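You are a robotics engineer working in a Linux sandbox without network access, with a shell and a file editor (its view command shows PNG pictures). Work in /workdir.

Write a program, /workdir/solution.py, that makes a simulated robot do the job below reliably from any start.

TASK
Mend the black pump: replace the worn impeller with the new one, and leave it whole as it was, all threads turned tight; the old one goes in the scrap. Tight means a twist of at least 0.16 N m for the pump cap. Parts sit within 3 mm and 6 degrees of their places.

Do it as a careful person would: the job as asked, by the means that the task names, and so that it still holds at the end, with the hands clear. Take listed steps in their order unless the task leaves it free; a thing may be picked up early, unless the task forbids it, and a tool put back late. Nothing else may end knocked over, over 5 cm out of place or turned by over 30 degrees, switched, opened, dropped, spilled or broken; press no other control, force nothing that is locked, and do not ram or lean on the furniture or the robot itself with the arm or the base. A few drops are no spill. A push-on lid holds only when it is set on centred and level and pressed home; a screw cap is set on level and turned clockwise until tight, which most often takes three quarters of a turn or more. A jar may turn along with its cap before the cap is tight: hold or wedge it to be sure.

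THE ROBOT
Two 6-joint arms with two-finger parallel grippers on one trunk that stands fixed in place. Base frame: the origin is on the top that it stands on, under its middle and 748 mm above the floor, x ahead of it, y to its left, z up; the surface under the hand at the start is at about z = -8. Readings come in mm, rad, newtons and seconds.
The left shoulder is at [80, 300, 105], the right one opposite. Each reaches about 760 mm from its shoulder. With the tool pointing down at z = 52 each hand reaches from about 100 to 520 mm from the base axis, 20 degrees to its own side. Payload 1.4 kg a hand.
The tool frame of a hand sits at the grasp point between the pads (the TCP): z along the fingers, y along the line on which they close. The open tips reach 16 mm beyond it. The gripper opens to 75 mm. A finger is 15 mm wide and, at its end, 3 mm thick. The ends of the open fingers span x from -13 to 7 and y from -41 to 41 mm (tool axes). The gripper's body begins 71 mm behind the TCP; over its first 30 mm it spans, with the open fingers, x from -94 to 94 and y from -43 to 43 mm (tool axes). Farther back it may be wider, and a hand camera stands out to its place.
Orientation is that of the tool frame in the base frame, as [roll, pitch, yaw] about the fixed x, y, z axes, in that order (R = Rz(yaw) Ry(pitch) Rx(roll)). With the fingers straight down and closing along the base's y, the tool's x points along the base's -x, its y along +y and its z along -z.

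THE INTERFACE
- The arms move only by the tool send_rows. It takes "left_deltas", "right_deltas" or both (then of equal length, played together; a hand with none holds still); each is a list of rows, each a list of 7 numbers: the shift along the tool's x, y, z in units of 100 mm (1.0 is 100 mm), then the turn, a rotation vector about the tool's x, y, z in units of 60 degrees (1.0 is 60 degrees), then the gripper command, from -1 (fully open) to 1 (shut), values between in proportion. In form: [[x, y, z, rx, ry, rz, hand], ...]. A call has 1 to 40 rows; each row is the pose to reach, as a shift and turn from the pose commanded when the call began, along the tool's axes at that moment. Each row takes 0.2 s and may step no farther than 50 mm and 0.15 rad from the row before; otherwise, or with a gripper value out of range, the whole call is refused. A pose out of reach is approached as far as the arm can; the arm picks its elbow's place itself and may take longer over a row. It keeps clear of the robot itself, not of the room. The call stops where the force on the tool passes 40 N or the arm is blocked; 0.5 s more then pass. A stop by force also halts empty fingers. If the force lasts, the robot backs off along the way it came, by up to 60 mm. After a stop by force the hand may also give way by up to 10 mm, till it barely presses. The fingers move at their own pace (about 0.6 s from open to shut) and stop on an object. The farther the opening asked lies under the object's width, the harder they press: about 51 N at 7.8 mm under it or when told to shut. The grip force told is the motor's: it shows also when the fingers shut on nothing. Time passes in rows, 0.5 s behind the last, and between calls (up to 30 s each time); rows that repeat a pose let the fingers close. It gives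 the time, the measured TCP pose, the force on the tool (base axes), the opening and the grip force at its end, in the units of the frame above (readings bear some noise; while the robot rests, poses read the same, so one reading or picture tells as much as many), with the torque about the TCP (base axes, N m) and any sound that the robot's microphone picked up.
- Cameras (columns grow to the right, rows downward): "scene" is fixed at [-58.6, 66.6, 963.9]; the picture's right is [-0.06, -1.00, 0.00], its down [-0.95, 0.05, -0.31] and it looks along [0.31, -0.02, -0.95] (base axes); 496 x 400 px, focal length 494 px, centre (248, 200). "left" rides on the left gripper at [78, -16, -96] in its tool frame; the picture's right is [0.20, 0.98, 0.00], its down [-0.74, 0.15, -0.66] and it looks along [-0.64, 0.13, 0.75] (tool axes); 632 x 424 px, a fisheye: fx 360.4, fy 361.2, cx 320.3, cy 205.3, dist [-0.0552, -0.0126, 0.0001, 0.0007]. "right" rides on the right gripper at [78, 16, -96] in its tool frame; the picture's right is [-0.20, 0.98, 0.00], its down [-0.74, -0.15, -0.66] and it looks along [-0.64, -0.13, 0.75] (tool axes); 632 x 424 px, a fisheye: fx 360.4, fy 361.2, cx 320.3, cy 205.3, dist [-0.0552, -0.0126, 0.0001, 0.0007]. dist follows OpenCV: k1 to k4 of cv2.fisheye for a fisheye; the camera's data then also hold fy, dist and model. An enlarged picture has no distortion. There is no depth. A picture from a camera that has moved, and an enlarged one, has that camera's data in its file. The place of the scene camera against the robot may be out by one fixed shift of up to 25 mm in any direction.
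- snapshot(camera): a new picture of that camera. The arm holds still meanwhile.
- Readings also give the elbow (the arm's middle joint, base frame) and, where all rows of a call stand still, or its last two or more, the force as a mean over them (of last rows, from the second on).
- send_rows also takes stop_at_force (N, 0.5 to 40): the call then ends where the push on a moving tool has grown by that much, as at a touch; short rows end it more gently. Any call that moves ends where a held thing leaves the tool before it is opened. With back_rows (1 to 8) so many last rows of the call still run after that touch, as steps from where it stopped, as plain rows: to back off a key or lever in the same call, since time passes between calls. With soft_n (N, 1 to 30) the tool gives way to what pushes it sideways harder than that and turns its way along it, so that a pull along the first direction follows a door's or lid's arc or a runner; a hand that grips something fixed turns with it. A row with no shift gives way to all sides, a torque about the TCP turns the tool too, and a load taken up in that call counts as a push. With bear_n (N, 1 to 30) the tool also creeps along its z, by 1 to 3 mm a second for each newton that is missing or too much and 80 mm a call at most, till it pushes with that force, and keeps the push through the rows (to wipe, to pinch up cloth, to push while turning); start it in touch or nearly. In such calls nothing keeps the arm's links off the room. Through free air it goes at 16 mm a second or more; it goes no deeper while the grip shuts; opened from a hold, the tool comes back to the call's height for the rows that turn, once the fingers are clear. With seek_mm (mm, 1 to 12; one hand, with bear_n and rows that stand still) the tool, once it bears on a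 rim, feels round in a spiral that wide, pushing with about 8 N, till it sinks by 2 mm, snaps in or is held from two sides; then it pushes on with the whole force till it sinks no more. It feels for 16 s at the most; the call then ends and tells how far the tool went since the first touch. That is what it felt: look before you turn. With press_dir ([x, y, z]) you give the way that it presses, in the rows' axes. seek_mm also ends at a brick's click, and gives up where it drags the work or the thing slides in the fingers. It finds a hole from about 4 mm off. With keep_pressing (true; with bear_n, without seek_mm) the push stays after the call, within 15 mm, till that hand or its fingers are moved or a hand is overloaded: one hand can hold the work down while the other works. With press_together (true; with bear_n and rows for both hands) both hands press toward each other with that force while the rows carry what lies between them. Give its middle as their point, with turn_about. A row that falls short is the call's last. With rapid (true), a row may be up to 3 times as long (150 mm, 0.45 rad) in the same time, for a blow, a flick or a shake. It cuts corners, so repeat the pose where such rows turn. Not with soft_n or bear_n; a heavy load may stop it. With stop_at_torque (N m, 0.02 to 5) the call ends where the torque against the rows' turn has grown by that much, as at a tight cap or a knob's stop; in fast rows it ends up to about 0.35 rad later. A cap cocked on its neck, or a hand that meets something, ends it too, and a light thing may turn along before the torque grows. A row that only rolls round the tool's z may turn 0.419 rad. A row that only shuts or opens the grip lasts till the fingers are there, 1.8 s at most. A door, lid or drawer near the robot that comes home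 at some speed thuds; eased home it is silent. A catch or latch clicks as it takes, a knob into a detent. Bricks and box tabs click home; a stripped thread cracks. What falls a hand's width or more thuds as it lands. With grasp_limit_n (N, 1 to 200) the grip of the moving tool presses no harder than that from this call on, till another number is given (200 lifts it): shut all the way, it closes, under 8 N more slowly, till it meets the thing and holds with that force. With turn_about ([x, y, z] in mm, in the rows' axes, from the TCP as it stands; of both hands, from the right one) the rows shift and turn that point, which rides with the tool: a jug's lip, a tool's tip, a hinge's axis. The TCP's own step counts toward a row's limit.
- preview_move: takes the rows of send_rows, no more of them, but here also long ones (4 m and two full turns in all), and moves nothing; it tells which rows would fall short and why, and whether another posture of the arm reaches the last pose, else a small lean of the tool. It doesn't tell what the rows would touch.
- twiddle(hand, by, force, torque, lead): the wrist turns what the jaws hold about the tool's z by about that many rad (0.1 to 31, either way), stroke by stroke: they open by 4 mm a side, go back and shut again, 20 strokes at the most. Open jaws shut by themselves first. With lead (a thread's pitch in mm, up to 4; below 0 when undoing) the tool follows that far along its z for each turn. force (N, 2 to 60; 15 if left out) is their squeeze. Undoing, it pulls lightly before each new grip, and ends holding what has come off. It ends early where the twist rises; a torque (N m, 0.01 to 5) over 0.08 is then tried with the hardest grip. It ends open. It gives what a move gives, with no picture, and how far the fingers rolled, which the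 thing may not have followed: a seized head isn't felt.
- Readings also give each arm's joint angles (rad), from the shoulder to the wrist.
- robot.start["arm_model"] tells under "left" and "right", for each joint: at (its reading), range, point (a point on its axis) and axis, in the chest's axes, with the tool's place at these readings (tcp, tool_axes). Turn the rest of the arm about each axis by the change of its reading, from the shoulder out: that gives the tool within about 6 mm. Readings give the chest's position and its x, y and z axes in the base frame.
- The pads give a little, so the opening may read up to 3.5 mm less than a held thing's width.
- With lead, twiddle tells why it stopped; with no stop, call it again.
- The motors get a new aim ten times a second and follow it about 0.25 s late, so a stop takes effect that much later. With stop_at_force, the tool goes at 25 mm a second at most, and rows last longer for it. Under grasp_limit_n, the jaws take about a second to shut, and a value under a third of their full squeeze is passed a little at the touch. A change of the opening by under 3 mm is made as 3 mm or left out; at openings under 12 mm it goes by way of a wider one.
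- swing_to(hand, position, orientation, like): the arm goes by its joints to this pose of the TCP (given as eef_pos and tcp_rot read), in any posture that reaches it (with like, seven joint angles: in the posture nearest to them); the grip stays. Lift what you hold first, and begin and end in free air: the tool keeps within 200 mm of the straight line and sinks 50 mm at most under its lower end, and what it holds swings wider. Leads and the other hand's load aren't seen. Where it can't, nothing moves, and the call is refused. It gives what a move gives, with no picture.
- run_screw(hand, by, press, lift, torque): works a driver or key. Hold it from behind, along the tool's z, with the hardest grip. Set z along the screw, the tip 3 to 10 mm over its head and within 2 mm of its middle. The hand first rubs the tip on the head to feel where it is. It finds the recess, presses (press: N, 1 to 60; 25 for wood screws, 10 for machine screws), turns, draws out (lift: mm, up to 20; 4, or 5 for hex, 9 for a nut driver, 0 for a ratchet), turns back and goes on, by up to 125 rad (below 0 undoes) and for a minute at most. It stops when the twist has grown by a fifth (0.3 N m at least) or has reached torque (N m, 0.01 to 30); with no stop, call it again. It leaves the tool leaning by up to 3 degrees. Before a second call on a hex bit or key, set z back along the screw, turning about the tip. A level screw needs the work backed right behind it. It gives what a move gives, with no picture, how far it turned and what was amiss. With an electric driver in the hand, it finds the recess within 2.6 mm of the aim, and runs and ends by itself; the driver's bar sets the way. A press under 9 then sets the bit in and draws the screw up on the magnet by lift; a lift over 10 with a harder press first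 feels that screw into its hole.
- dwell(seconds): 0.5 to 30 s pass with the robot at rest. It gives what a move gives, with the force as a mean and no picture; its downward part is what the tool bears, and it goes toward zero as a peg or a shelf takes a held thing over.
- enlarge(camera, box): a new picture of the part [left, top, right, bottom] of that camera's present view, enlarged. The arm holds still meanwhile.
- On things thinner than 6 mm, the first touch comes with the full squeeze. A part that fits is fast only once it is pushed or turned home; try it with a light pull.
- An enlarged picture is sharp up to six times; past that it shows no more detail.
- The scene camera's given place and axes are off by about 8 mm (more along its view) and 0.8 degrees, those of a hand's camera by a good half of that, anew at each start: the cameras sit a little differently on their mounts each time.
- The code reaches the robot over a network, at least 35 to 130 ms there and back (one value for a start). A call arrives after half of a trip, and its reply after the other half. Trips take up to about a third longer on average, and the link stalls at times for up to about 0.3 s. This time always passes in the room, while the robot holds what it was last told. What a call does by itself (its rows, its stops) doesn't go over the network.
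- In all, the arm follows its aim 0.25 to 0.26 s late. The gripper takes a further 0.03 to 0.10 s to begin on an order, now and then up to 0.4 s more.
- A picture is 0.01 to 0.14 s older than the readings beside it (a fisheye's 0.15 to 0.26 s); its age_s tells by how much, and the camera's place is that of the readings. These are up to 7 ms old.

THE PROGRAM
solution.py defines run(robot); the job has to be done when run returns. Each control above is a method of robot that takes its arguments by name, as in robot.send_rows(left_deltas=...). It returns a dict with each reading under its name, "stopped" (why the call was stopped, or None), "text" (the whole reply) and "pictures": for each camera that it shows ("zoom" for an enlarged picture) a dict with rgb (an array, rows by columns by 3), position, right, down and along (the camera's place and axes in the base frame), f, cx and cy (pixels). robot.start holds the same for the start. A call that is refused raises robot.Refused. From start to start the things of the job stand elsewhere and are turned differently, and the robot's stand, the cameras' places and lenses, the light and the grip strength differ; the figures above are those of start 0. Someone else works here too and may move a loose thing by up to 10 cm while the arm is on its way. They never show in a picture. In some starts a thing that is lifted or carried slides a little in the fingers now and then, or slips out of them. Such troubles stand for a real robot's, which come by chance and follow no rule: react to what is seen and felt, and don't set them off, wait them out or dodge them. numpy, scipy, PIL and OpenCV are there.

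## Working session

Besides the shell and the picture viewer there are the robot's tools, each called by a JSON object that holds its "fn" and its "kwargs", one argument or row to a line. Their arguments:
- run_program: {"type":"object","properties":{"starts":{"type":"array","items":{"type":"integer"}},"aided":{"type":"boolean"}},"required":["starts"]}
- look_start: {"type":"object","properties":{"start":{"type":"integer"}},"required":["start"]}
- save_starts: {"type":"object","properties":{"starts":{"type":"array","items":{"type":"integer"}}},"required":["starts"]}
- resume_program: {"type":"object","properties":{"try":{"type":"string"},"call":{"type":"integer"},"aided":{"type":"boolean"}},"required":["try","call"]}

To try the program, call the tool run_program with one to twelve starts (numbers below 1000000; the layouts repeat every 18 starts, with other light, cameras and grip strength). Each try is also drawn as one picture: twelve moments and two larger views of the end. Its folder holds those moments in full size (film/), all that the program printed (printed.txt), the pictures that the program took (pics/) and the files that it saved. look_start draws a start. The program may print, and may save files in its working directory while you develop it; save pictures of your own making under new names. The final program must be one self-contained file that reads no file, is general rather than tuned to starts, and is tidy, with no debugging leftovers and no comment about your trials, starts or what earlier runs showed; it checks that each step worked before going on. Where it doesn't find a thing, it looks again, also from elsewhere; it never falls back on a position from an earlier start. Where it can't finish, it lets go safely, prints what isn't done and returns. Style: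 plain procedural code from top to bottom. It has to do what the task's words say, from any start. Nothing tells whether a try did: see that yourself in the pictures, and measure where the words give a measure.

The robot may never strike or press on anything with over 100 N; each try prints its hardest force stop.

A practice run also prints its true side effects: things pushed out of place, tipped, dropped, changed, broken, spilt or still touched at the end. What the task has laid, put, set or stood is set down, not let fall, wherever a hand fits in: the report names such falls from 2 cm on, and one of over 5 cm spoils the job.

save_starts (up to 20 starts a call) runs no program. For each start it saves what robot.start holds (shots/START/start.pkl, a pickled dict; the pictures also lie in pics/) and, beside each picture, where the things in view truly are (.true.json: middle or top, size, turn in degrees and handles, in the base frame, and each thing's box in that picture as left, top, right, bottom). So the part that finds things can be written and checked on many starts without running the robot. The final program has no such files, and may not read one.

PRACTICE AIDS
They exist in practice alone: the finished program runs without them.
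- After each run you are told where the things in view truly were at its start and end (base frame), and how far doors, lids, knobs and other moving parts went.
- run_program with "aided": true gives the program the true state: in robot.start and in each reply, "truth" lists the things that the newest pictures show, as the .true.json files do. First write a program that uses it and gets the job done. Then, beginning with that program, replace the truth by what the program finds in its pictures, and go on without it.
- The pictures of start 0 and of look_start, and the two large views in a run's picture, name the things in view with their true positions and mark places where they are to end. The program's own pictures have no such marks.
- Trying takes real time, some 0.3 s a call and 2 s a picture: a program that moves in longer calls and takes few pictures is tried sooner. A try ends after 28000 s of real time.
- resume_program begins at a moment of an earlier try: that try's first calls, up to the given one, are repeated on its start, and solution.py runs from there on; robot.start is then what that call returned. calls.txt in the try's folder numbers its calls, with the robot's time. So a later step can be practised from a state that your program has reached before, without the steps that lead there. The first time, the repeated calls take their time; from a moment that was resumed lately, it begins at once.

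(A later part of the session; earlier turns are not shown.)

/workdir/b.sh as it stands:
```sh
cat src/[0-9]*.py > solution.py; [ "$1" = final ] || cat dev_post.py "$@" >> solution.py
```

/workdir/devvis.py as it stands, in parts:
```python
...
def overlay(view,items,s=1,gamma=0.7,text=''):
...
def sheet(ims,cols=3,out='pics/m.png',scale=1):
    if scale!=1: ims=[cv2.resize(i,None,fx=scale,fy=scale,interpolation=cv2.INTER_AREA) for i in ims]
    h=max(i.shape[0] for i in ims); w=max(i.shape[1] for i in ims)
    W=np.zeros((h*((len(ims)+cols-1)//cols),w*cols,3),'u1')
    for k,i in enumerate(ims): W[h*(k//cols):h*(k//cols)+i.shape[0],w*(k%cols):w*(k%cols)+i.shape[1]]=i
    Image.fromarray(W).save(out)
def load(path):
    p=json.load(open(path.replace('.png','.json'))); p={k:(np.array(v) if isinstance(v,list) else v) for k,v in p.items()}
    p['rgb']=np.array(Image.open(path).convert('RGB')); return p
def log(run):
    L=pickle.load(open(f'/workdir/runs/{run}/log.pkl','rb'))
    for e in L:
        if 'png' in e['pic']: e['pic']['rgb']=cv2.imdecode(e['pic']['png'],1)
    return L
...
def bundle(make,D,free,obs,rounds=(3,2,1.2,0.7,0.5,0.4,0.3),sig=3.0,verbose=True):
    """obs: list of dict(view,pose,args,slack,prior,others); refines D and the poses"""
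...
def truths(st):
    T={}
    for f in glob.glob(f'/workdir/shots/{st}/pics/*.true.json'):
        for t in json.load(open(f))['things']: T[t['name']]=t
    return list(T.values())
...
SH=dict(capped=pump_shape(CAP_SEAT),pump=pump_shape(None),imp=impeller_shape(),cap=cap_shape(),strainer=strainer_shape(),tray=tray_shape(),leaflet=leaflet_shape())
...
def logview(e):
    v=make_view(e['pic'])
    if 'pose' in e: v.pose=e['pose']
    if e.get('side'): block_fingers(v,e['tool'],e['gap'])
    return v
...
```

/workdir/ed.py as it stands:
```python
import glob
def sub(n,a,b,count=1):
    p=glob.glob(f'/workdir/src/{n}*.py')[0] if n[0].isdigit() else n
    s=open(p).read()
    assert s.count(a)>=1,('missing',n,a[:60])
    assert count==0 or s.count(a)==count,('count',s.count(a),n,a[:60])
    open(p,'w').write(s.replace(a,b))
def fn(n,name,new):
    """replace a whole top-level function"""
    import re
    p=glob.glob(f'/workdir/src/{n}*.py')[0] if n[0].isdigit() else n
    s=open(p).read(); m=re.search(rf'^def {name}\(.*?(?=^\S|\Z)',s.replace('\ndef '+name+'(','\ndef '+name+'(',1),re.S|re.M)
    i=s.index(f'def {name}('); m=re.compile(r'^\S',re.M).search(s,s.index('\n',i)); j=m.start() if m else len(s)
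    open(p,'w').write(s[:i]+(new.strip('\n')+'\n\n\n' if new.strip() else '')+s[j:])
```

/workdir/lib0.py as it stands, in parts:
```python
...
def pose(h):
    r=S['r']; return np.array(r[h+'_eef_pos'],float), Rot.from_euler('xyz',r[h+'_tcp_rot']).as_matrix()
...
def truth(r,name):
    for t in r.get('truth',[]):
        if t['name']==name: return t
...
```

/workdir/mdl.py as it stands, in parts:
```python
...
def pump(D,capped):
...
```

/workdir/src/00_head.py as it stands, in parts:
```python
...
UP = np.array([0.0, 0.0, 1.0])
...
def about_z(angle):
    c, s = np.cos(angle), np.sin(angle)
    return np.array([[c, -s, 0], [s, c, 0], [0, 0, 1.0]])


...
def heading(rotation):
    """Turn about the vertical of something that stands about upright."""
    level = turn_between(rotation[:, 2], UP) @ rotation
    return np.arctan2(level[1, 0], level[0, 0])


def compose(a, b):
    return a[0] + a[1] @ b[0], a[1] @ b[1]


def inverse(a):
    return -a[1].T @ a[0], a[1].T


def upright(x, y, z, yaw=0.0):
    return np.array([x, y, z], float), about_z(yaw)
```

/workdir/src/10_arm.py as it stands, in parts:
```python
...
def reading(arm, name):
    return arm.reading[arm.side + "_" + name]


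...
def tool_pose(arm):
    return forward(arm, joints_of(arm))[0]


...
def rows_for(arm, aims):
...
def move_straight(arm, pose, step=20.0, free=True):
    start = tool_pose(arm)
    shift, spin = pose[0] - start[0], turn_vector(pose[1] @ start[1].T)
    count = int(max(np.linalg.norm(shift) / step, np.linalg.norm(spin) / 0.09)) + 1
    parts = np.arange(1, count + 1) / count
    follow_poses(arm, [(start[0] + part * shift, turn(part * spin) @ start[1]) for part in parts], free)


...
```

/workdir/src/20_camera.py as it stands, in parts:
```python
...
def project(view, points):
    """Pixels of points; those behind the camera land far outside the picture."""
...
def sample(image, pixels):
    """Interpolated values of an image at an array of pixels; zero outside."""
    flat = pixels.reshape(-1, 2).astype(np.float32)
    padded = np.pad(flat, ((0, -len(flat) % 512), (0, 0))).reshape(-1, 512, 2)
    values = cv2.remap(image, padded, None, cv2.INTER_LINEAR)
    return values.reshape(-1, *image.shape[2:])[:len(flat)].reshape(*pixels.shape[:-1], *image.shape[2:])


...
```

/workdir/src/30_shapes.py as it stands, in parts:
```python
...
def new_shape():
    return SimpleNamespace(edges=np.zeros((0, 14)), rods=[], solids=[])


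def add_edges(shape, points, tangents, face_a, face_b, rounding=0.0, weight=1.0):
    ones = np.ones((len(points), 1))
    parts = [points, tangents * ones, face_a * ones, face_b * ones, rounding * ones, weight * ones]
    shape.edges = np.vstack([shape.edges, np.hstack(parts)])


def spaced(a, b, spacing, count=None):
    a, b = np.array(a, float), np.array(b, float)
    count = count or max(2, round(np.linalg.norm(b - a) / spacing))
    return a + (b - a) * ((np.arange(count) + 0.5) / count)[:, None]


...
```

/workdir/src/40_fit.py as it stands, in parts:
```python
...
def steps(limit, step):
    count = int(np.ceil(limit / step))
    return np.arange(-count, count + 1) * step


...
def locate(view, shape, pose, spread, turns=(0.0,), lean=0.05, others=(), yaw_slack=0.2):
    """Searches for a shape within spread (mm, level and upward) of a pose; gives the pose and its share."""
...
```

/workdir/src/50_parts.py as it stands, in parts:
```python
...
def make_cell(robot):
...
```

View /workdir/pics/m.png

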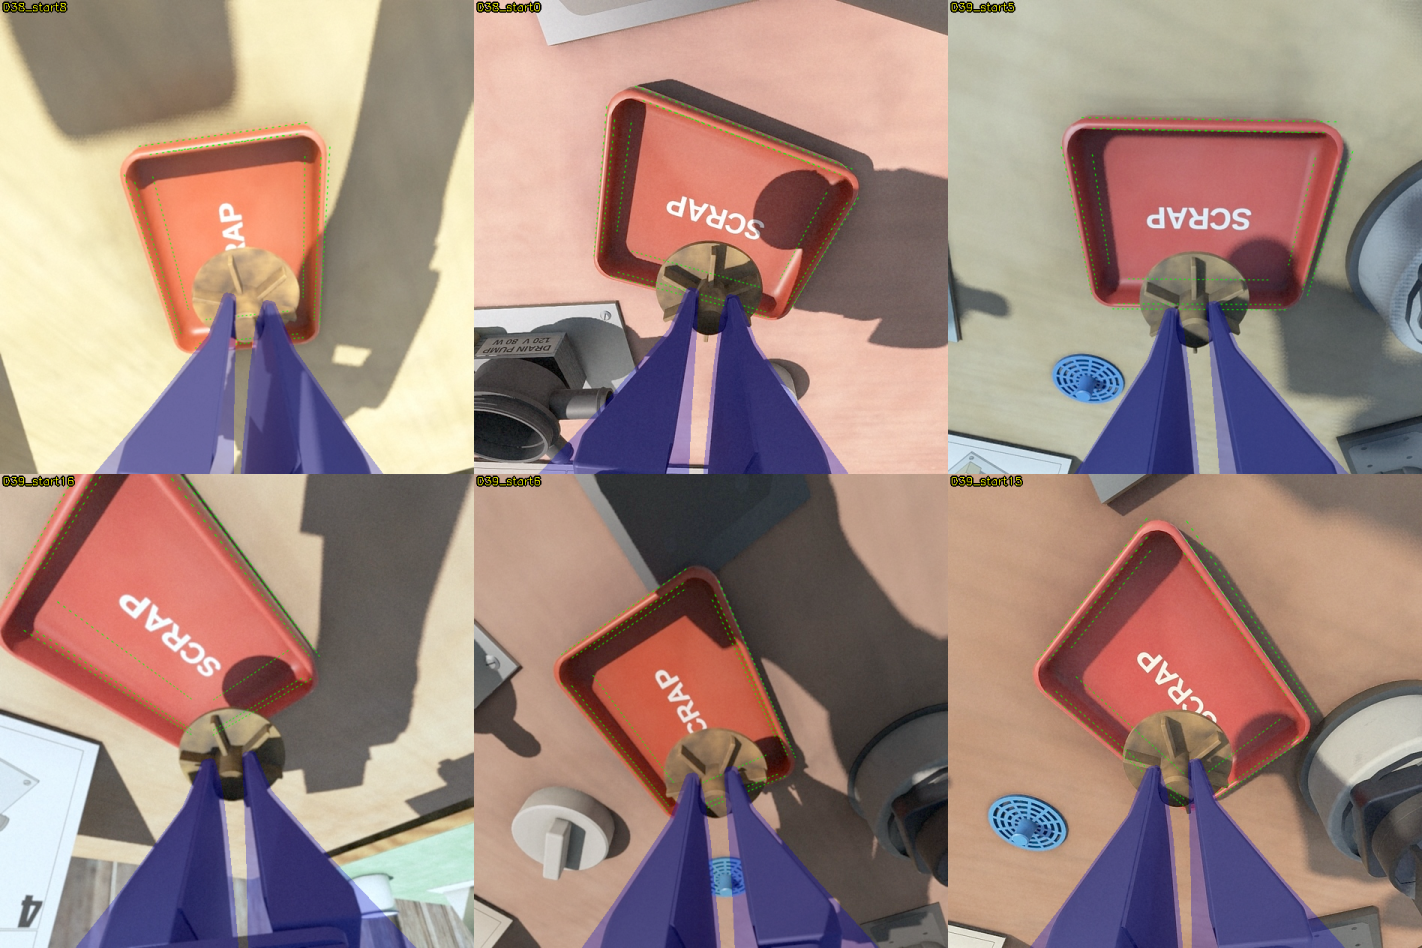

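```bash
cd /workdir && cat > /tmp/a.py <<'E'
exec(open('devvis.py').read())
def add_frame(shape, half_x, half_y, corner, level, facing=1, weight=1.0, hole=False):
    side = -1 if hole else 1
    for k in range(4):
        frame, (far, wide) = about_z(k * np.pi / 2), np.roll((half_x, half_y), k)
        a, b = frame @ (far, corner - wide, level), frame @ (far, wide - corner, level)
        add_edges(shape, spaced(a,b,0,[20,28][k%2]), frame[:,1], facing * UP, side * frame[:, 0], 0, weight)
        radial = np.array([frame @ about_z(angle)[:, 0] for angle in np.arange(0.5, 5) * np.pi / 10])
        add_edges(shape, b + corner * (radial - frame[:, 0]), np.cross(UP, radial), facing * UP, side * radial, 0, weight)
def make(D):
    s=new_shape()
    add_frame(s,D['hx'],D['hy'],D['r'],D['h'])
    add_frame(s,D['hx']-D['w'],D['hy']-D['w'],D['r']-D['w'],D['h2'],hole=True,weight=.4)
    add_frame(s,D['hx']-D['f'],D['hy']-D['f'],D['rf'],4,hole=False,weight=.25)
    return s
obs=[]
for r in ('038_start8','038_start0','039_start5','039_start16','039_start6','039_start15','037_start8'):
    L=log(r)
    for i,e in enumerate(L):
        if e['items'] and e['items'][0][0]=='scrap tray':
            h=L[i-1]; hold=compose(inverse(h['tool']),h['items'][-1][1]); pump=[x for x in L[i-2]['items'] if x[0]=='pump'][0][1]
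            p=e['items'][0][1]; p=upright(p[0][0],p[0][1],pump[0][2],heading(p[1]))
            obs.append(dict(view=logview(e),pose=p,prior=p,slack=(20,20,1.5,.01,.01,.2),others=[(SH['imp'],compose(e['tool'],hold))])); break
D=dict(hx=65,hy=50,r=12,h=20,w=4,h2=20,f=9,rf=5)
for o in obs:
    o['pose'],s=locate(o['view'],make(D),o['pose'],(25,3),steps(.2,.05),.01,o['others']); print(s)
D=bundle(make,D,['r','h','w','h2','f','hx','hy'],obs,verbose=False,sig=2)
print([round(o['share'],2) for o in obs],[round(o['pose'][0][2]-o['prior'][0][2],1) for o in obs])
sheet([overlay(o['view'],[(make(D),o['pose'],o['others'])]) for o in obs[:6]],3,scale=.7)
print([t for t in truths(8) if 'scrap' in t['name'] or 'leaf' in t['name']])
E
python3 /tmp/a.py
```

```text
0.4926299152785475
0.5423894054585464
0.5273517859369693
0.4474991561452716
0.6112305837166728
0.6237745446534589
0.48148737704363576
r=13.07(0.40) h=20.30(0.46) w=1.04(0.09) h2=22.49(0.50) f=6.50(0.16) hx=65.36(0.27) hy=50.06(0.22)
[np.float64(0.49), np.float64(0.55), np.float64(0.6), np.float64(0.44), np.float64(0.62), np.float64(0.7), np.float64(0.54)] [np.float64(2.9), np.float64(-1.9), np.float64(-0.4), np.float64(0.9), np.float64(0.3), np.float64(-0.1), np.float64(-1.1)]
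[{'name': 'scrap tray', 'top': [441.0, 334.0, 0.0], 'size': [124.0, 94.0], 'yaw': -156.0}, {'name': 'scrap', 'centre': [441.0, 334.0, 8.0], 'size': [130.0, 100.0, 25.0], 'yaw': -156.0, 'tilt': 0, 'foot_top_z': [-4.0, 21.0], 'box': [280, 43, 454, 231]}, {'name': 'leaflet', 'centre': [529.0, -59.0, 128.0], 'size': [420.0, 193.0, 265.0], 'yaw': -120.0, 'tilt': 0, 'foot_top_z': [-4.0, 261.0], 'box': [-35, -16, 220, 524]}]
```

View /workdir/pics/m.png

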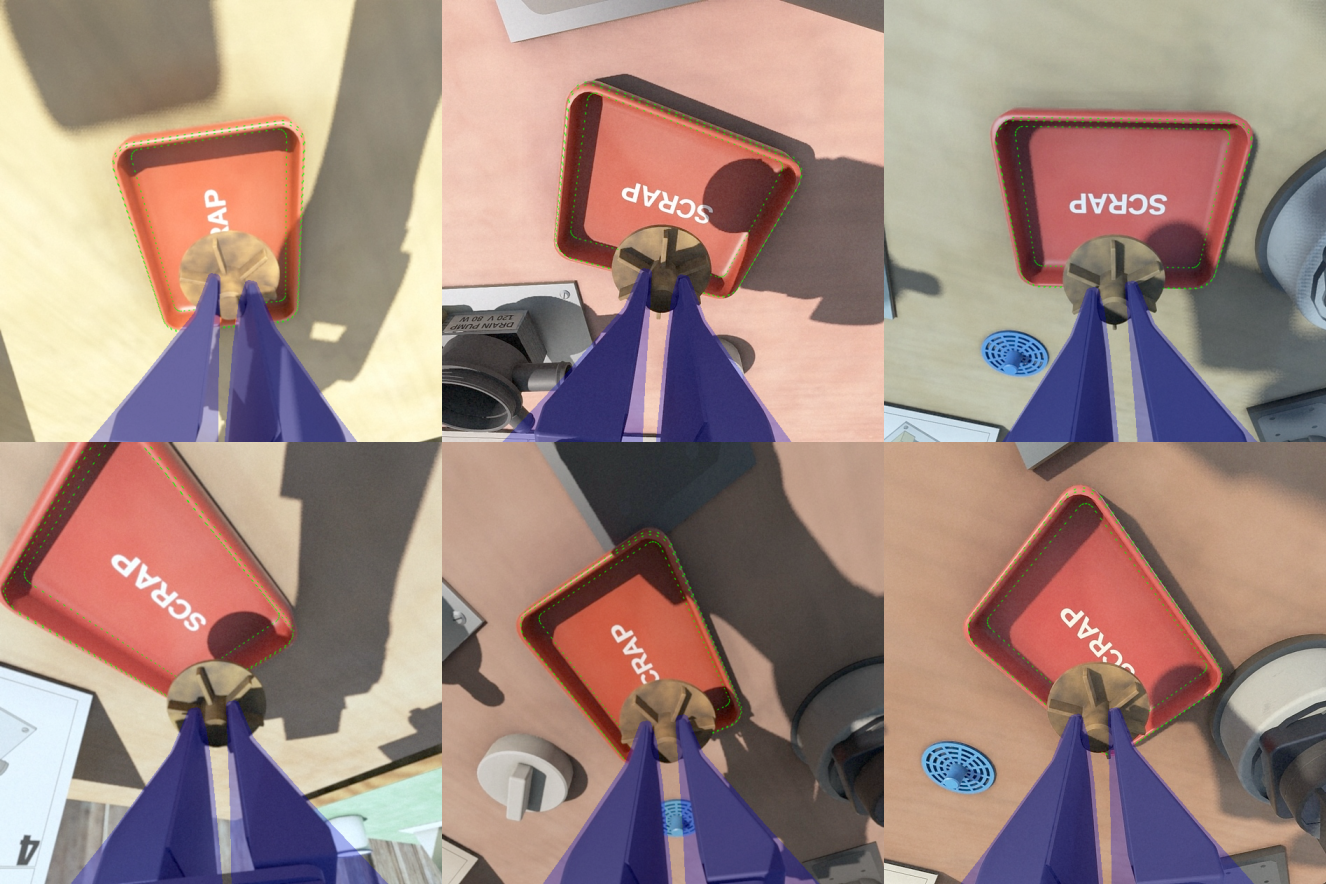

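```bash
cd /workdir && python3 - <<'E'
exec(open('/workdir/ed.py').read())
fn('50','tray_shape','''
def tray_shape():
    """Only the outside of its rolled rim shows well."""
    shape, corner, points, outward = new_shape(), 10.5, [], []
    for k in range(4):
        frame, (far, wide) = about_z(k * np.pi / 2), np.roll((62.5, 47.5), k)
        side = spaced(frame @ (far, corner - wide, 22.3), frame @ (far, wide - corner, 22.3), 3)
        radial = np.array([frame @ about_z(angle)[:, 0] for angle in np.arange(0.5, 5) * np.pi / 10])
        points += [side, frame @ (far - corner, wide - corner, 22.3) + corner * radial]
        outward += [np.tile(frame[:, 0], (len(side), 1)), radial]
        shape.solids.append(("box", frame, np.array([far - 2, 6 - wide, 0]), np.array([far, wide - 6, 23])))
    outward = np.vstack(outward)
    add_edges(shape, np.vstack(points), np.cross(UP, outward), UP, 0.05 * outward - UP, rounding=2.7)
    return shape
''')
E
cat > /tmp/a.py <<'E'
exec(open('devvis.py').read())
for r in ('038_start8','038_start0','039_start5','039_start16','039_start6','039_start15','037_start8'):
    L=log(r)
    for i,e in enumerate(L):
        if e['items'] and e['items'][0][0]=='scrap tray':
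            h=L[i-1]; hold=compose(inverse(h['tool']),h['items'][-1][1]); pump=[x for x in L[i-2]['items'] if x[0]=='pump'][0][1]
            p=e['items'][0][1]; p=upright(p[0][0]+20,p[0][1]-15,pump[0][2],heading(p[1]))
            q,s=locate(logview(e),SH['tray'],p,(45,12),steps(np.pi/2,.08),.03,[(SH['imp'],compose(e['tool'],hold))]); print(round(s,2),q[0]-p[0]); break
E
python3 /tmp/a.py; sh b.sh
```

```text
0.61 [-15.35  16.79  -4.06]
0.72 [-17.94  15.72  -5.94]
0.72 [-16.93  19.82  -3.14]
0.69 [-22.44  -2.28   5.99]
0.69 [-19.32  16.25  -2.57]
0.76 [-17.19  18.03  -2.71]
0.59 [-16.05  16.73  -4.41]
```

{"fn": "run_program", "kwargs": {
  "starts": [0,1,3,6,12,15,16,2,4,7,9,10],
  "aided": true
}}

```text
start 0: the program ran to its end; ended at 354 s after 444 calls; force stops 0; side effects: none; picture: runs/042_start0/film.png
truly, at the start (base frame, mm): new impeller middle [253.0, -163.0, 4.0], turned 133.0 degrees; pump cap middle [287.0, 86.0, 86.0], turned -56.0 degrees; scrap tray top [191.0, 251.0, -4.0], turned -117.0 degrees; scrap middle [191.0, 251.0, 5.0], turned -117.0 degrees; leaflet middle [571.0, 74.0, 125.0], turned -102.0 degrees
truly, at the end (base frame, mm): new impeller middle [253.0, -163.0, 4.0], turned 133.0 degrees; coin strainer middle [162.0, -68.0, 2.0], turned -129.0 degrees; pump cap middle [360.0, 262.0, 14.0], turned 0.0 degrees; worn impeller middle [190.0, 255.0, 8.0], turned -43.0 degrees; scrap tray top [191.0, 251.0, -4.0], turned -117.0 degrees; scrap middle [191.0, 251.0, 5.0], turned -117.0 degrees; leaflet middle [571.0, 74.0, 125.0], turned -102.0 degrees
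Setback: no clear way for the left arm | Setback: no clear way for the left arm | Setback: no clear way for the left arm | Setback: no clear way for the left arm | Setback: no clear way for the left arm | Setback: no clear way for the left arm | Setback: no clear way for the left arm | Not done: fit the new impeller; put the strainer back; screw the cap on tight; draw the hands clear [317s cpu 26, 0 pecks, 19 pics]

start 1: the program ran to its end; ended at 655 s after 582 calls; force stops 0; side effects: none; picture: runs/042_start1/film.png
truly, at the start (base frame, mm): new impeller middle [366.0, -184.0, 11.0], turned -179.0 degrees; pump cap middle [285.0, 82.0, 94.0], turned 67.0 degrees; scrap tray top [316.0, 327.0, 3.0], turned -80.0 degrees; scrap middle [316.0, 327.0, 12.0], turned -80.0 degrees; leaflet middle [543.0, 134.0, 132.0], turned -88.0 degrees
truly, at the end (base frame, mm): pump cap middle [285.0, 82.0, 93.0], turned 47.0 degrees; worn impeller middle [318.0, 329.0, 15.0], turned -44.0 degrees; scrap tray top [316.0, 327.0, 3.0], turned -80.0 degrees; scrap middle [316.0, 327.0, 12.0], turned -80.0 degrees; leaflet middle [543.0, 134.0, 132.0], turned -88.0 degrees
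The pump is mended. [691s cpu 39, 3 pecks, 54 pics]

start 3: the program ran to its end; ended at 740 s after 623 calls; force stops 0; side effects: none; picture: runs/042_start3/film.png
truly, at the start (base frame, mm): new impeller middle [511.0, -306.0, 3.0], turned 14.0 degrees; pump cap middle [402.0, -195.0, 84.0], turned -40.0 degrees; scrap tray top [232.0, -121.0, -5.0], turned -22.0 degrees; scrap middle [232.0, -121.0, 3.0], turned -22.0 degrees; leaflet middle [476.0, -28.0, 124.0], turned -44.0 degrees
truly, at the end (base frame, mm): pump cap middle [402.0, -195.0, 84.0], turned 109.0 degrees; worn impeller middle [233.0, -117.0, 7.0], turned -15.0 degrees; scrap tray top [232.0, -121.0, -5.0], turned -22.0 degrees; scrap middle [232.0, -121.0, 3.0], turned -22.0 degrees; leaflet middle [476.0, -28.0, 124.0], turned -44.0 degrees
Setback: the cap has slid in the fingers | The pump is mended. [781s cpu 43, 3 pecks, 60 pics]

start 6: the program ran to its end; ended at 630 s after 526 calls; force stops 0; side effects: none; picture: runs/042_start6/film.png
truly, at the start (base frame, mm): new impeller middle [349.0, -457.0, 11.0], turned 100.0 degrees; pump cap middle [246.0, -289.0, 93.0], turned -88.0 degrees; scrap tray top [121.0, -136.0, 3.0], turned -94.0 degrees; leaflet middle [525.0, -250.0, 132.0], turned -91.0 degrees; scrap middle [121.0, -136.0, 12.0], turned -94.0 degrees; enamel mug middle [574.0, 603.0, 39.0], turned -48.0 degrees
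truly, at the end (base frame, mm): pump cap middle [246.0, -289.0, 93.0], turned -86.0 degrees; worn impeller middle [121.0, -134.0, 15.0], turned -28.0 degrees; scrap tray top [121.0, -136.0, 3.0], turned -94.0 degrees; scrap middle [121.0, -136.0, 12.0], turned -94.0 degrees; leaflet middle [525.0, -250.0, 132.0], turned -91.0 degrees
The pump is mended. [657s cpu 37, 3 pecks, 52 pics]

start 12: the program ran to its end; ended at 552 s after 465 calls; force stops 0; side effects: none; picture: runs/042_start12/film.png
truly, at the start (base frame, mm): new impeller middle [593.0, -420.0, 10.0], turned 141.0 degrees; pump cap middle [374.0, -180.0, 92.0], turned 52.0 degrees; scrap tray top [108.0, -85.0, 2.0], turned -50.0 degrees; leaflet middle [579.0, -33.0, 130.0], turned -32.0 degrees; scrap middle [108.0, -85.0, 10.0], turned -50.0 degrees
truly, at the end (base frame, mm): new impeller middle [593.0, -420.0, 10.0], turned 141.0 degrees; coin strainer middle [217.0, 27.0, 8.0], turned 0.0 degrees; pump cap middle [308.0, -333.0, 19.0], turned -13.0 degrees; worn impeller middle [103.0, -72.0, 14.0], turned 14.0 degrees; scrap tray top [108.0, -85.0, 2.0], turned -50.0 degrees; scrap middle [108.0, -85.0, 10.0], turned -50.0 degrees; leaflet middle [579.0, -33.0, 130.0], turned -32.0 degrees
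Setback: the worn impeller does not lie in the tray | Setback: the worn impeller does not lie in the tray | Setback: the worn impeller does not lie in the tray | Setback: the worn impeller does not lie in the tray | Setback: the worn impeller does not lie in the tray | Setback: the worn impeller does not lie in the tray | Setback: the worn impeller does not lie in the tray | Not done: put the worn impeller in the scr [565s cpu 47, 0 pecks, 49 pics]

start 15: the program ran to its end; ended at 614 s after 547 calls; force stops 0; side effects: none; picture: runs/042_start15/film.png
truly, at the start (base frame, mm): new impeller middle [508.0, -269.0, 3.0], turned 7.0 degrees; pump cap middle [381.0, -206.0, 85.0], turned 96.0 degrees; scrap tray top [106.0, -101.0, -5.0], turned -72.0 degrees; leaflet middle [619.0, -28.0, 123.0], turned -52.0 degrees; scrap middle [106.0, -101.0, 3.0], turned -72.0 degrees
truly, at the end (base frame, mm): new impeller middle [381.0, -206.0, 48.0], turned 18.0 degrees; pump cap middle [381.0, -206.0, 84.0], turned 108.0 degrees; worn impeller middle [106.0, -99.0, 7.0], turned 14.0 degrees; scrap tray top [106.0, -101.0, -5.0], turned -72.0 degrees; scrap middle [106.0, -101.0, 3.0], turned -72.0 degrees
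The pump is mended. [638s cpu 37, 3 pecks, 52 pics]

start 16: the program ran to its end; ended at 644 s after 578 calls; force stops 0; side effects: none; picture: runs/042_start16/film.png
truly, at the start (base frame, mm): new impeller middle [417.0, -55.0, 11.0], turned -175.0 degrees; pump cap middle [318.0, -154.0, 93.0], turned -83.0 degrees; scrap tray top [369.0, 121.0, 3.0], turned -95.0 degrees; scrap middle [369.0, 121.0, 12.0], turned -95.0 degrees; leaflet middle [601.0, -63.0, 132.0], turned -82.0 degrees
truly, at the end (base frame, mm): new impeller middle [318.0, -154.0, 57.0], turned -144.0 degrees; pump cap middle [318.0, -154.0, 93.0], turned -59.0 degrees; worn impeller middle [366.0, 129.0, 15.0], turned -170.0 degrees; scrap tray top [369.0, 121.0, 3.0], turned -95.0 degrees; scrap middle [369.0, 121.0, 12.0], turned -95.0 degrees
The pump is mended. [724s cpu 40, 3 pecks, 53 pics]

start 2: the program ran to its end; ended at 675 s after 575 calls; force stops 0; side effects: none; picture: runs/042_start2/film.png
truly, at the start (base frame, mm): new impeller middle [234.0, -67.0, 12.0], turned 45.0 degrees; pump cap middle [298.0, -185.0, 95.0], turned 134.0 degrees; scrap tray top [112.0, -120.0, 4.0], turned -26.0 degrees; leaflet middle [583.0, -73.0, 133.0], turned -52.0 degrees; scrap middle [112.0, -120.0, 12.0], turned -26.0 degrees
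truly, at the end (base frame, mm): pump cap middle [298.0, -185.0, 93.0], turned 118.0 degrees; worn impeller middle [113.0, -117.0, 16.0], turned 1.0 degrees; scrap tray top [112.0, -120.0, 4.0], turned -26.0 degrees; scrap middle [112.0, -120.0, 12.0], turned -26.0 degrees; leaflet middle [583.0, -73.0, 133.0], turned -52.0 degrees
277#199 STOP stopped in row 6 (right hand): the held thing left the tool; the commanded pose is now the measur | Setback: the new impeller has left the fingers | The pump is mended. [719s cpu 39, 4 pecks, 56 pics]

start 4: the program ran to its end; ended at 506 s after 449 calls; force stops 0; side effects: none; picture: runs/042_start4/film.png
truly, at the start (base frame, mm): new impeller middle [236.0, -372.0, 3.0], turned -105.0 degrees; pump cap middle [343.0, -224.0, 85.0], turned 94.0 degrees; scrap tray top [266.0, 51.0, -5.0], turned -69.0 degrees; scrap middle [266.0, 51.0, 3.0], turned -69.0 degrees; leaflet middle [613.0, -97.0, 123.0], turned -53.0 degrees
truly, at the end (base frame, mm): new impeller middle [236.0, -372.0, 3.0], turned -105.0 degrees; coin strainer middle [370.0, -406.0, 1.0], turned -84.0 degrees; pump cap middle [203.0, -102.0, 12.0], turned 59.0 degrees; worn impeller middle [259.0, 56.0, 7.0], turned 1.0 degrees; scrap tray top [266.0, 51.0, -5.0], turned -69.0 degrees; scrap middle [266.0, 51.0, 3.0], turned -69.0 degrees; leaflet middle [613.0, -97.0, 123.0], turned -53.0 degrees
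Setback: the worn impeller does not lie in the tray | Setback: the worn impeller does not lie in the tray | Setback: the worn impeller does not lie in the tray | Setback: the worn impeller does not lie in the tray | Setback: the worn impeller does not lie in the tray | Setback: the worn impeller does not lie in the tray | Setback: the worn impeller does not lie in the tray | Not done: put the worn impeller in the scr [504s cpu 46, 0 pecks, 48 pics]

start 7: the program ran to its end; ended at 164 s after 114 calls; force stops 0; side effects: none; picture: runs/042_start7/film.png
truly, at the start (base frame, mm): new impeller middle [447.0, -431.0, 3.0], turned -68.0 degrees; pump cap middle [311.0, -203.0, 84.0], turned -46.0 degrees; scrap tray top [196.0, -61.0, -5.0], turned -65.0 degrees; leaflet middle [554.0, -131.0, 123.0], turned -54.0 degrees; scrap middle [196.0, -61.0, 3.0], turned -65.0 degrees
truly, at the end (base frame, mm): new impeller middle [447.0, -431.0, 3.0], turned -68.0 degrees; coin strainer middle [311.0, -203.0, 72.0], turned -46.0 degrees; pump cap middle [238.0, -380.0, 12.0], turned -46.0 degrees; worn impeller middle [311.0, -203.0, 48.0], turned -46.0 degrees; scrap tray top [196.0, -61.0, -5.0], turned -65.0 degrees; leaflet middle [554.0, -131.0, 123.0], turned -54.0 degrees; scrap middle [196.0, -61.0, 3.0], turned -65.0 degrees
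162#111 STOP stopped in row 15 (right hand): the held thing left the tool; the commanded pose is now the measu | Setback: the cap has left the fingers | CRASH Traceback (most recent call last): |     elif th.grip and (t['tilt']>20 or t['foot_top_z'][0]>DEV.T['leaflet']['foot_top_z'][0]+8): raise RuntimeEr | RuntimeError: awkward [156s cpu 9, 0 pecks, 11 pics]

start 9: the program ran to its end; ended at 614 s after 552 calls; force stops 0; side effects: none; picture: runs/042_start9/film.png
truly, at the start (base frame, mm): new impeller middle [188.0, -35.0, 6.0], turned 128.0 degrees; pump cap middle [338.0, 151.0, 88.0], turned -60.0 degrees; scrap tray top [447.0, 389.0, -2.0], turned -108.0 degrees; scrap middle [447.0, 389.0, 7.0], turned -108.0 degrees; leaflet middle [510.0, 4.0, 127.0], turned -129.0 degrees
truly, at the end (base frame, mm): pump cap middle [338.0, 151.0, 88.0], turned -117.0 degrees; scrap tray top [447.0, 389.0, -2.0], turned -108.0 degrees; scrap middle [447.0, 389.0, 7.0], turned -108.0 degrees; leaflet middle [510.0, 4.0, 127.0], turned -129.0 degrees
The pump is mended. [637s cpu 36, 3 pecks, 50 pics]

start 10: the program ran to its end; ended at 602 s after 544 calls; force stops 0; side effects: none; picture: runs/042_start10/film.png
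truly, at the start (base frame, mm): new impeller middle [226.0, -76.0, 11.0], turned 131.0 degrees; pump cap middle [282.0, 118.0, 93.0], turned 8.0 degrees; scrap tray top [439.0, 244.0, 3.0], turned -161.0 degrees; scrap middle [439.0, 244.0, 11.0], turned -161.0 degrees; leaflet middle [513.0, -60.0, 131.0], turned -148.0 degrees
truly, at the end (base frame, mm): pump cap middle [282.0, 118.0, 92.0], turned -129.0 degrees; worn impeller middle [448.0, 249.0, 15.0], turned -100.0 degrees; scrap tray top [439.0, 244.0, 3.0], turned -161.0 degrees; scrap middle [439.0, 244.0, 11.0], turned -161.0 degrees; leaflet middle [513.0, -60.0, 131.0], turned -148.0 degrees
The pump is mended. [635s cpu 37, 3 pecks, 52 pics]
```

```bash
cd /workdir && grep -A4 STOP runs/042_start7/dev.txt | cut -c1-150; grep -B3 -A6 "Setback" runs/042_start3/dev.txt | cut -c1-150;  grep -B3 -A12 "STOP" runs/042_start2/dev.txt | cut -c1-150; grep -B3 -m1 Setback runs/042_start0/dev.txt | cut -c1-330; grep -h "hold" runs/042*/dev.txt | python3 -c "
import sys,re
for l in sys.stdin:
    v=[float(x) for x in re.findall(r'-?\d+\.\d*',l.split('T[')[0])]
    if max(map(abs,v))>2: print(l.strip())
"; grep -h "low" runs/042*/dev.txt | head -30
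```

```text
162#111 STOP stopped in row 15 (right hand): the held thing left the tool; the commanded pose is now the measured one
Setback: the cap has left the fingers
162#111 BACK OFF pic 10
164#114 find cap T[238, -380, 12]y-46t180
CRASH Traceback (most recent call last):
418#331 take right cap T[323, -335, 12]y-15t0
443#353 hold cap [ 0.1  0.  -0.3][-0.   0.3 -0.4] T[323, -335, 42]y-15t0
462#369 hold cap [ 0.7 -0.5 -8.9][ 0.1 -0.9 -0.7] T[402, -196, 92]y109t1
Setback: the cap has slid in the fingers
462#369 BACK OFF pic 47
487#385 let go cap [ 311.9 -335.3   -6.4] T[325, -337, 12]y-15t0
487#386 take right cap T[325, -337, 12]y-15t0
507#407 hold cap [ 0.8 -0.   0.2][ 0.2 -0.1 -0.2] T[326, -336, 42]y-15t0
523#419 hold cap [ 0.3 -0.   0.4][ 0.1  0.  -0.4] T[402, -196, 103]y109t0
534#430  press 9 [-0.4  1.4 76.7] 9.1 T[402, -195, 90]y110t0
254#177 let go worn impeller [ 110.  -118.3    8.9] T[113, -117, 16]y1t0
255#180 take right new impeller T[234, -67, 12]y45t0
273#196  at [-1.1 -0.9 29.1
277#199 STOP stopped in row 6 (right hand): the held thing left the tool; the commanded pose is now the measured one
Setback: the new impeller has left the fingers
277#199 BACK OFF pic 19
283#203 find new impeller T[234, -69, 12]y45t0
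283#204 take right new impeller T[234, -69, 12]y45t0
297#219  at [-0.8  0.6 27.3
302#224 hold new  [ 1.  -0.   0.4][ 0.3  0.1 -0.3] T[234, -69, 42]y45t0
315#236 hold new  [-0.4 -0.1  0.2][-0.4  0.1  0. ] T[298, -186, 104]y15t0
337#254  press 9 [ 1.   2.1 55.4] 10.1 T[300, -184, 68]y15t0
354#271  press 9 [-0.   0.  50.9] 9.2 T[298, -185, 63]y15t0
364#282  press 22 [ 0.2  0.9 43.4] 23.5 T[298, -185, 57]y15t0
368#285 let go new impeller [ 294.6 -187.8   49. ] T[298, -185, 57]y15t0
370#287 seated [-0.2 -0.3 45.8][ 0.5 -0.5 59.5] 0.77 T[298, -185, 57]y15t0
279#195 let go worn impeller [187.5 257.2  -5.6] T[190, 255, 8]y-43t0
280#198 take left new impeller T[253, -163, 4]y133t0
283#201 preview left hand would fall short: row 14, 15, 37, 38, 39 (row 14: the arm would meet the robot's body; short by 11.0 mm and 0.105 rad; no clear posture reaches the last pose from here; it does with the tool turned by [-0.105, -0.227, 0.052] rad about the base axes)
Setback: no clear way for the left arm
462#369 hold cap [ 0.7 -0.5 -8.9][ 0.1 -0.9 -0.7] T[402, -196, 92]y109t1
```

```bash
cd /workdir
sed -n '104,112p' runs/042_start7/calls.txt; grep hold runs/042_start7/dev.txt
cat > /tmp/x.py <<'E'
def run(robot):
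    cell=make_cell(robot); arm=cell.arms[1]; arm.opening=0
    p,R=tool_pose(arm); print(p)
    if LIMIT: arm.reading=robot.send_rows(**rows_for(arm,[arm.aim]),grasp_limit_n=LIMIT)
    try:
        for k in range(3):
            move_straight(arm,(np.array([250,-370,p[2]]),R),STEP)
            move_straight(arm,(np.array([380,-370,p[2]]),R),STEP)
    except Setback as e: print(arm.reading['stopped'][:40],arm.reading['time_s'],tool_pose(arm)[0],arm.reading.get('sound'))
    for k in range(3):
        r=robot.snapshot(camera='right'); print(r.get('time_s'),[(t['centre'],t['yaw'],t['tilt']) for t in r['truth'] if t['name']=='pump cap'])
    print(arm.reading['text'][-300:])
LIMIT=0; STEP=20
E
sh b.sh /tmp/x.py
```

```text
104 153.3 s send_rows
105 154.7 s send_rows
106 156.7 s send_rows
107 157.7 s dwell
108 157.7 s enlarge
109 158.3 s preview_move
110 158.4 s preview_move
111 162.3 s send_rows
112 163.0 s send_rows
158#108 hold cap [ 0.2 -0.2  0.1][-0.5 -0.5 -1.1] T[309, -202, 125]y114t1
```

{"fn": "resume_program", "kwargs": {
  "try": "042_start7",
  "call": 110,
  "aided": true
}}

```text
start 7: the program ran to its end; ended at 161 s after 4 calls; force stops 0; side effects: none; picture: runs/043_start7/film.png
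truly, at the start (base frame, mm): new impeller middle [447.0, -431.0, 3.0], turned -68.0 degrees; pump cap middle [311.0, -203.0, 84.0], turned -46.0 degrees; scrap tray top [196.0, -61.0, -5.0], turned -65.0 degrees; leaflet middle [554.0, -131.0, 123.0], turned -54.0 degrees; scrap middle [196.0, -61.0, 3.0], turned -65.0 degrees
truly, at the end (base frame, mm): new impeller middle [447.0, -431.0, 3.0], turned -68.0 degrees; coin strainer middle [311.0, -203.0, 72.0], turned -46.0 degrees; pump cap middle [271.0, -312.0, 12.0], turned 118.0 degrees; scrap tray top [196.0, -61.0, -5.0], turned -65.0 degrees; scrap middle [196.0, -61.0, 3.0], turned -65.0 degrees; leaflet middle [554.0, -131.0, 123.0], turned -54.0 degrees
[ 312.4 -200.8  147.3]
stopped in row 9 (right hand): the held  161.2 [ 259.2 -344.   150.2] None
None [([271.0, -312.0, 12.0], 118.0, 0)]
None [([271.0, -312.0, 12.0], 118.0, 0)]
None [([271.0, -312.0, 12.0], 118.0, 0)]
: [-7.1, -300.0, 354.0]
right joints allow a turn about the tool's z of: [4.363, 0.0]
chest position: [0.2, -0.1, 105.0]
chest axes: [[1.0, 0.0, 0.0], [0.0, 1.0, 0.0], [0.0, 0.0, 1.0]]
heard: thud
stopped in row 9 (right hand): the held thing left the tool; the commanded pose is now the measured one
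```

```bash
cd /workdir
cat >> devvis.py <<'E'
def surveys():
    for f in sorted(glob.glob('/workdir/runs/03[56]*/truth.pkl'),key=lambda f:int(f.split('start')[1][:2])):
        T=pickle.load(open(f,'rb')); T=T if isinstance(T,list) else list(T.values())
        yield int(f.split('start')[1][:2]),log(f.split('/')[-2]),{t['name']:t for t in T}
def topdown(v,z,mm=3,X=(-150,750),Y=(-650,650)):
    g=np.stack(np.meshgrid(np.arange(X[1],X[0],-mm),np.arange(Y[1],Y[0],-mm),[z],indexing='ij'),-1)[:,:,0].astype(float)
    return sample(v.rgb,project(v,g)).astype('u1')
E
cat > /tmp/a.py <<'E'
exec(open('devvis.py').read())
ims=[]
for st,L,T in surveys():
    if st==30: print([(k,type(v).__name__) for k,v in L[5].items()],[e['pic']['rgb'].shape for e in L])
    if st>=42: break
    v=logview(L[0]); im=topdown(v,T['leaflet']['foot_top_z'][0])
    P=lambda x,y:(int((650-y)/3),int((750-x)/3))
    cv2.circle(im,P(0,0),19,(0,255,0))
    for y in (300,-300): cv2.rectangle(im,P(96,y+100),P(24,y-100),(0,255,0))
    cv2.putText(im,f"{st} {v.pose[0].round()}",(3,14),0,.5,(255,255,0)); ims.append(im)
sheet(ims,3)
E
python3 /tmp/a.py
```

```text
[('tag', 'str'), ('pic', 'dict'), ('items', 'list'), ('side', 'str'), ('tool', 'tuple'), ('pose', 'tuple'), ('q', 'ndarray'), ('gap', 'float'), ('truth', 'list'), ('t', 'float')] [(400, 496, 3), (400, 496, 3), (400, 496, 3), (400, 496, 3), (400, 496, 3), (424, 632, 3), (424, 632, 3), (424, 632, 3), (424, 632, 3), (424, 632, 3), (424, 632, 3)]
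```

View /workdir/pics/m.png

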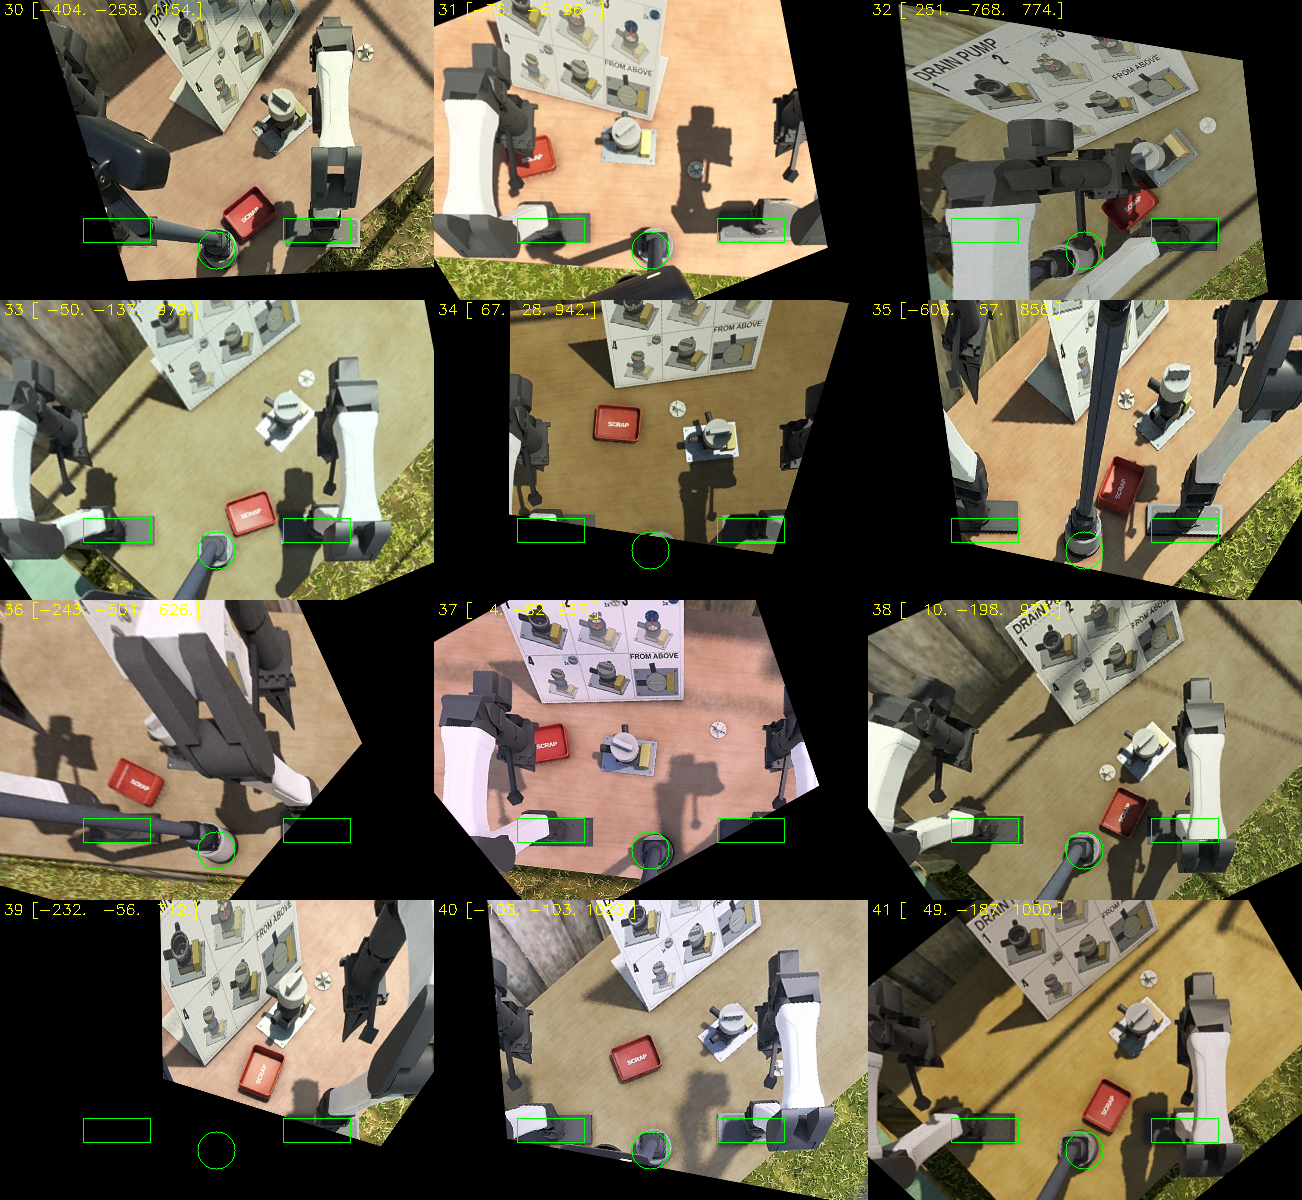

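```bash
cd /workdir
cat > /tmp/a.py <<'E'
exec(open('devvis.py').read())
ims=[]
for st,L,T in surveys():
    if st not in (30,31,39): continue
    z=T['leaflet']['foot_top_z'][0]
    P=lambda n,yaw=None:upright(*T[n]['centre'][:2],z,np.radians(T[yaw or n]['yaw']))
    for e in L[5:]:
        if st==39 and e['side']=='left' or st==31 and e['side']=='right': continue
        ims.append(overlay(logview(e),[(SH['capped'],P('pump cap','leaflet')),(SH['leaflet'],P('leaflet')),(SH['tray'],P('scrap'))],text=f"{st} {e['side']} {e['q'][5]:.1f}"))
sheet(ims,3,scale=.75)
E
python3 /tmp/a.py
```

```text
(no output)
```

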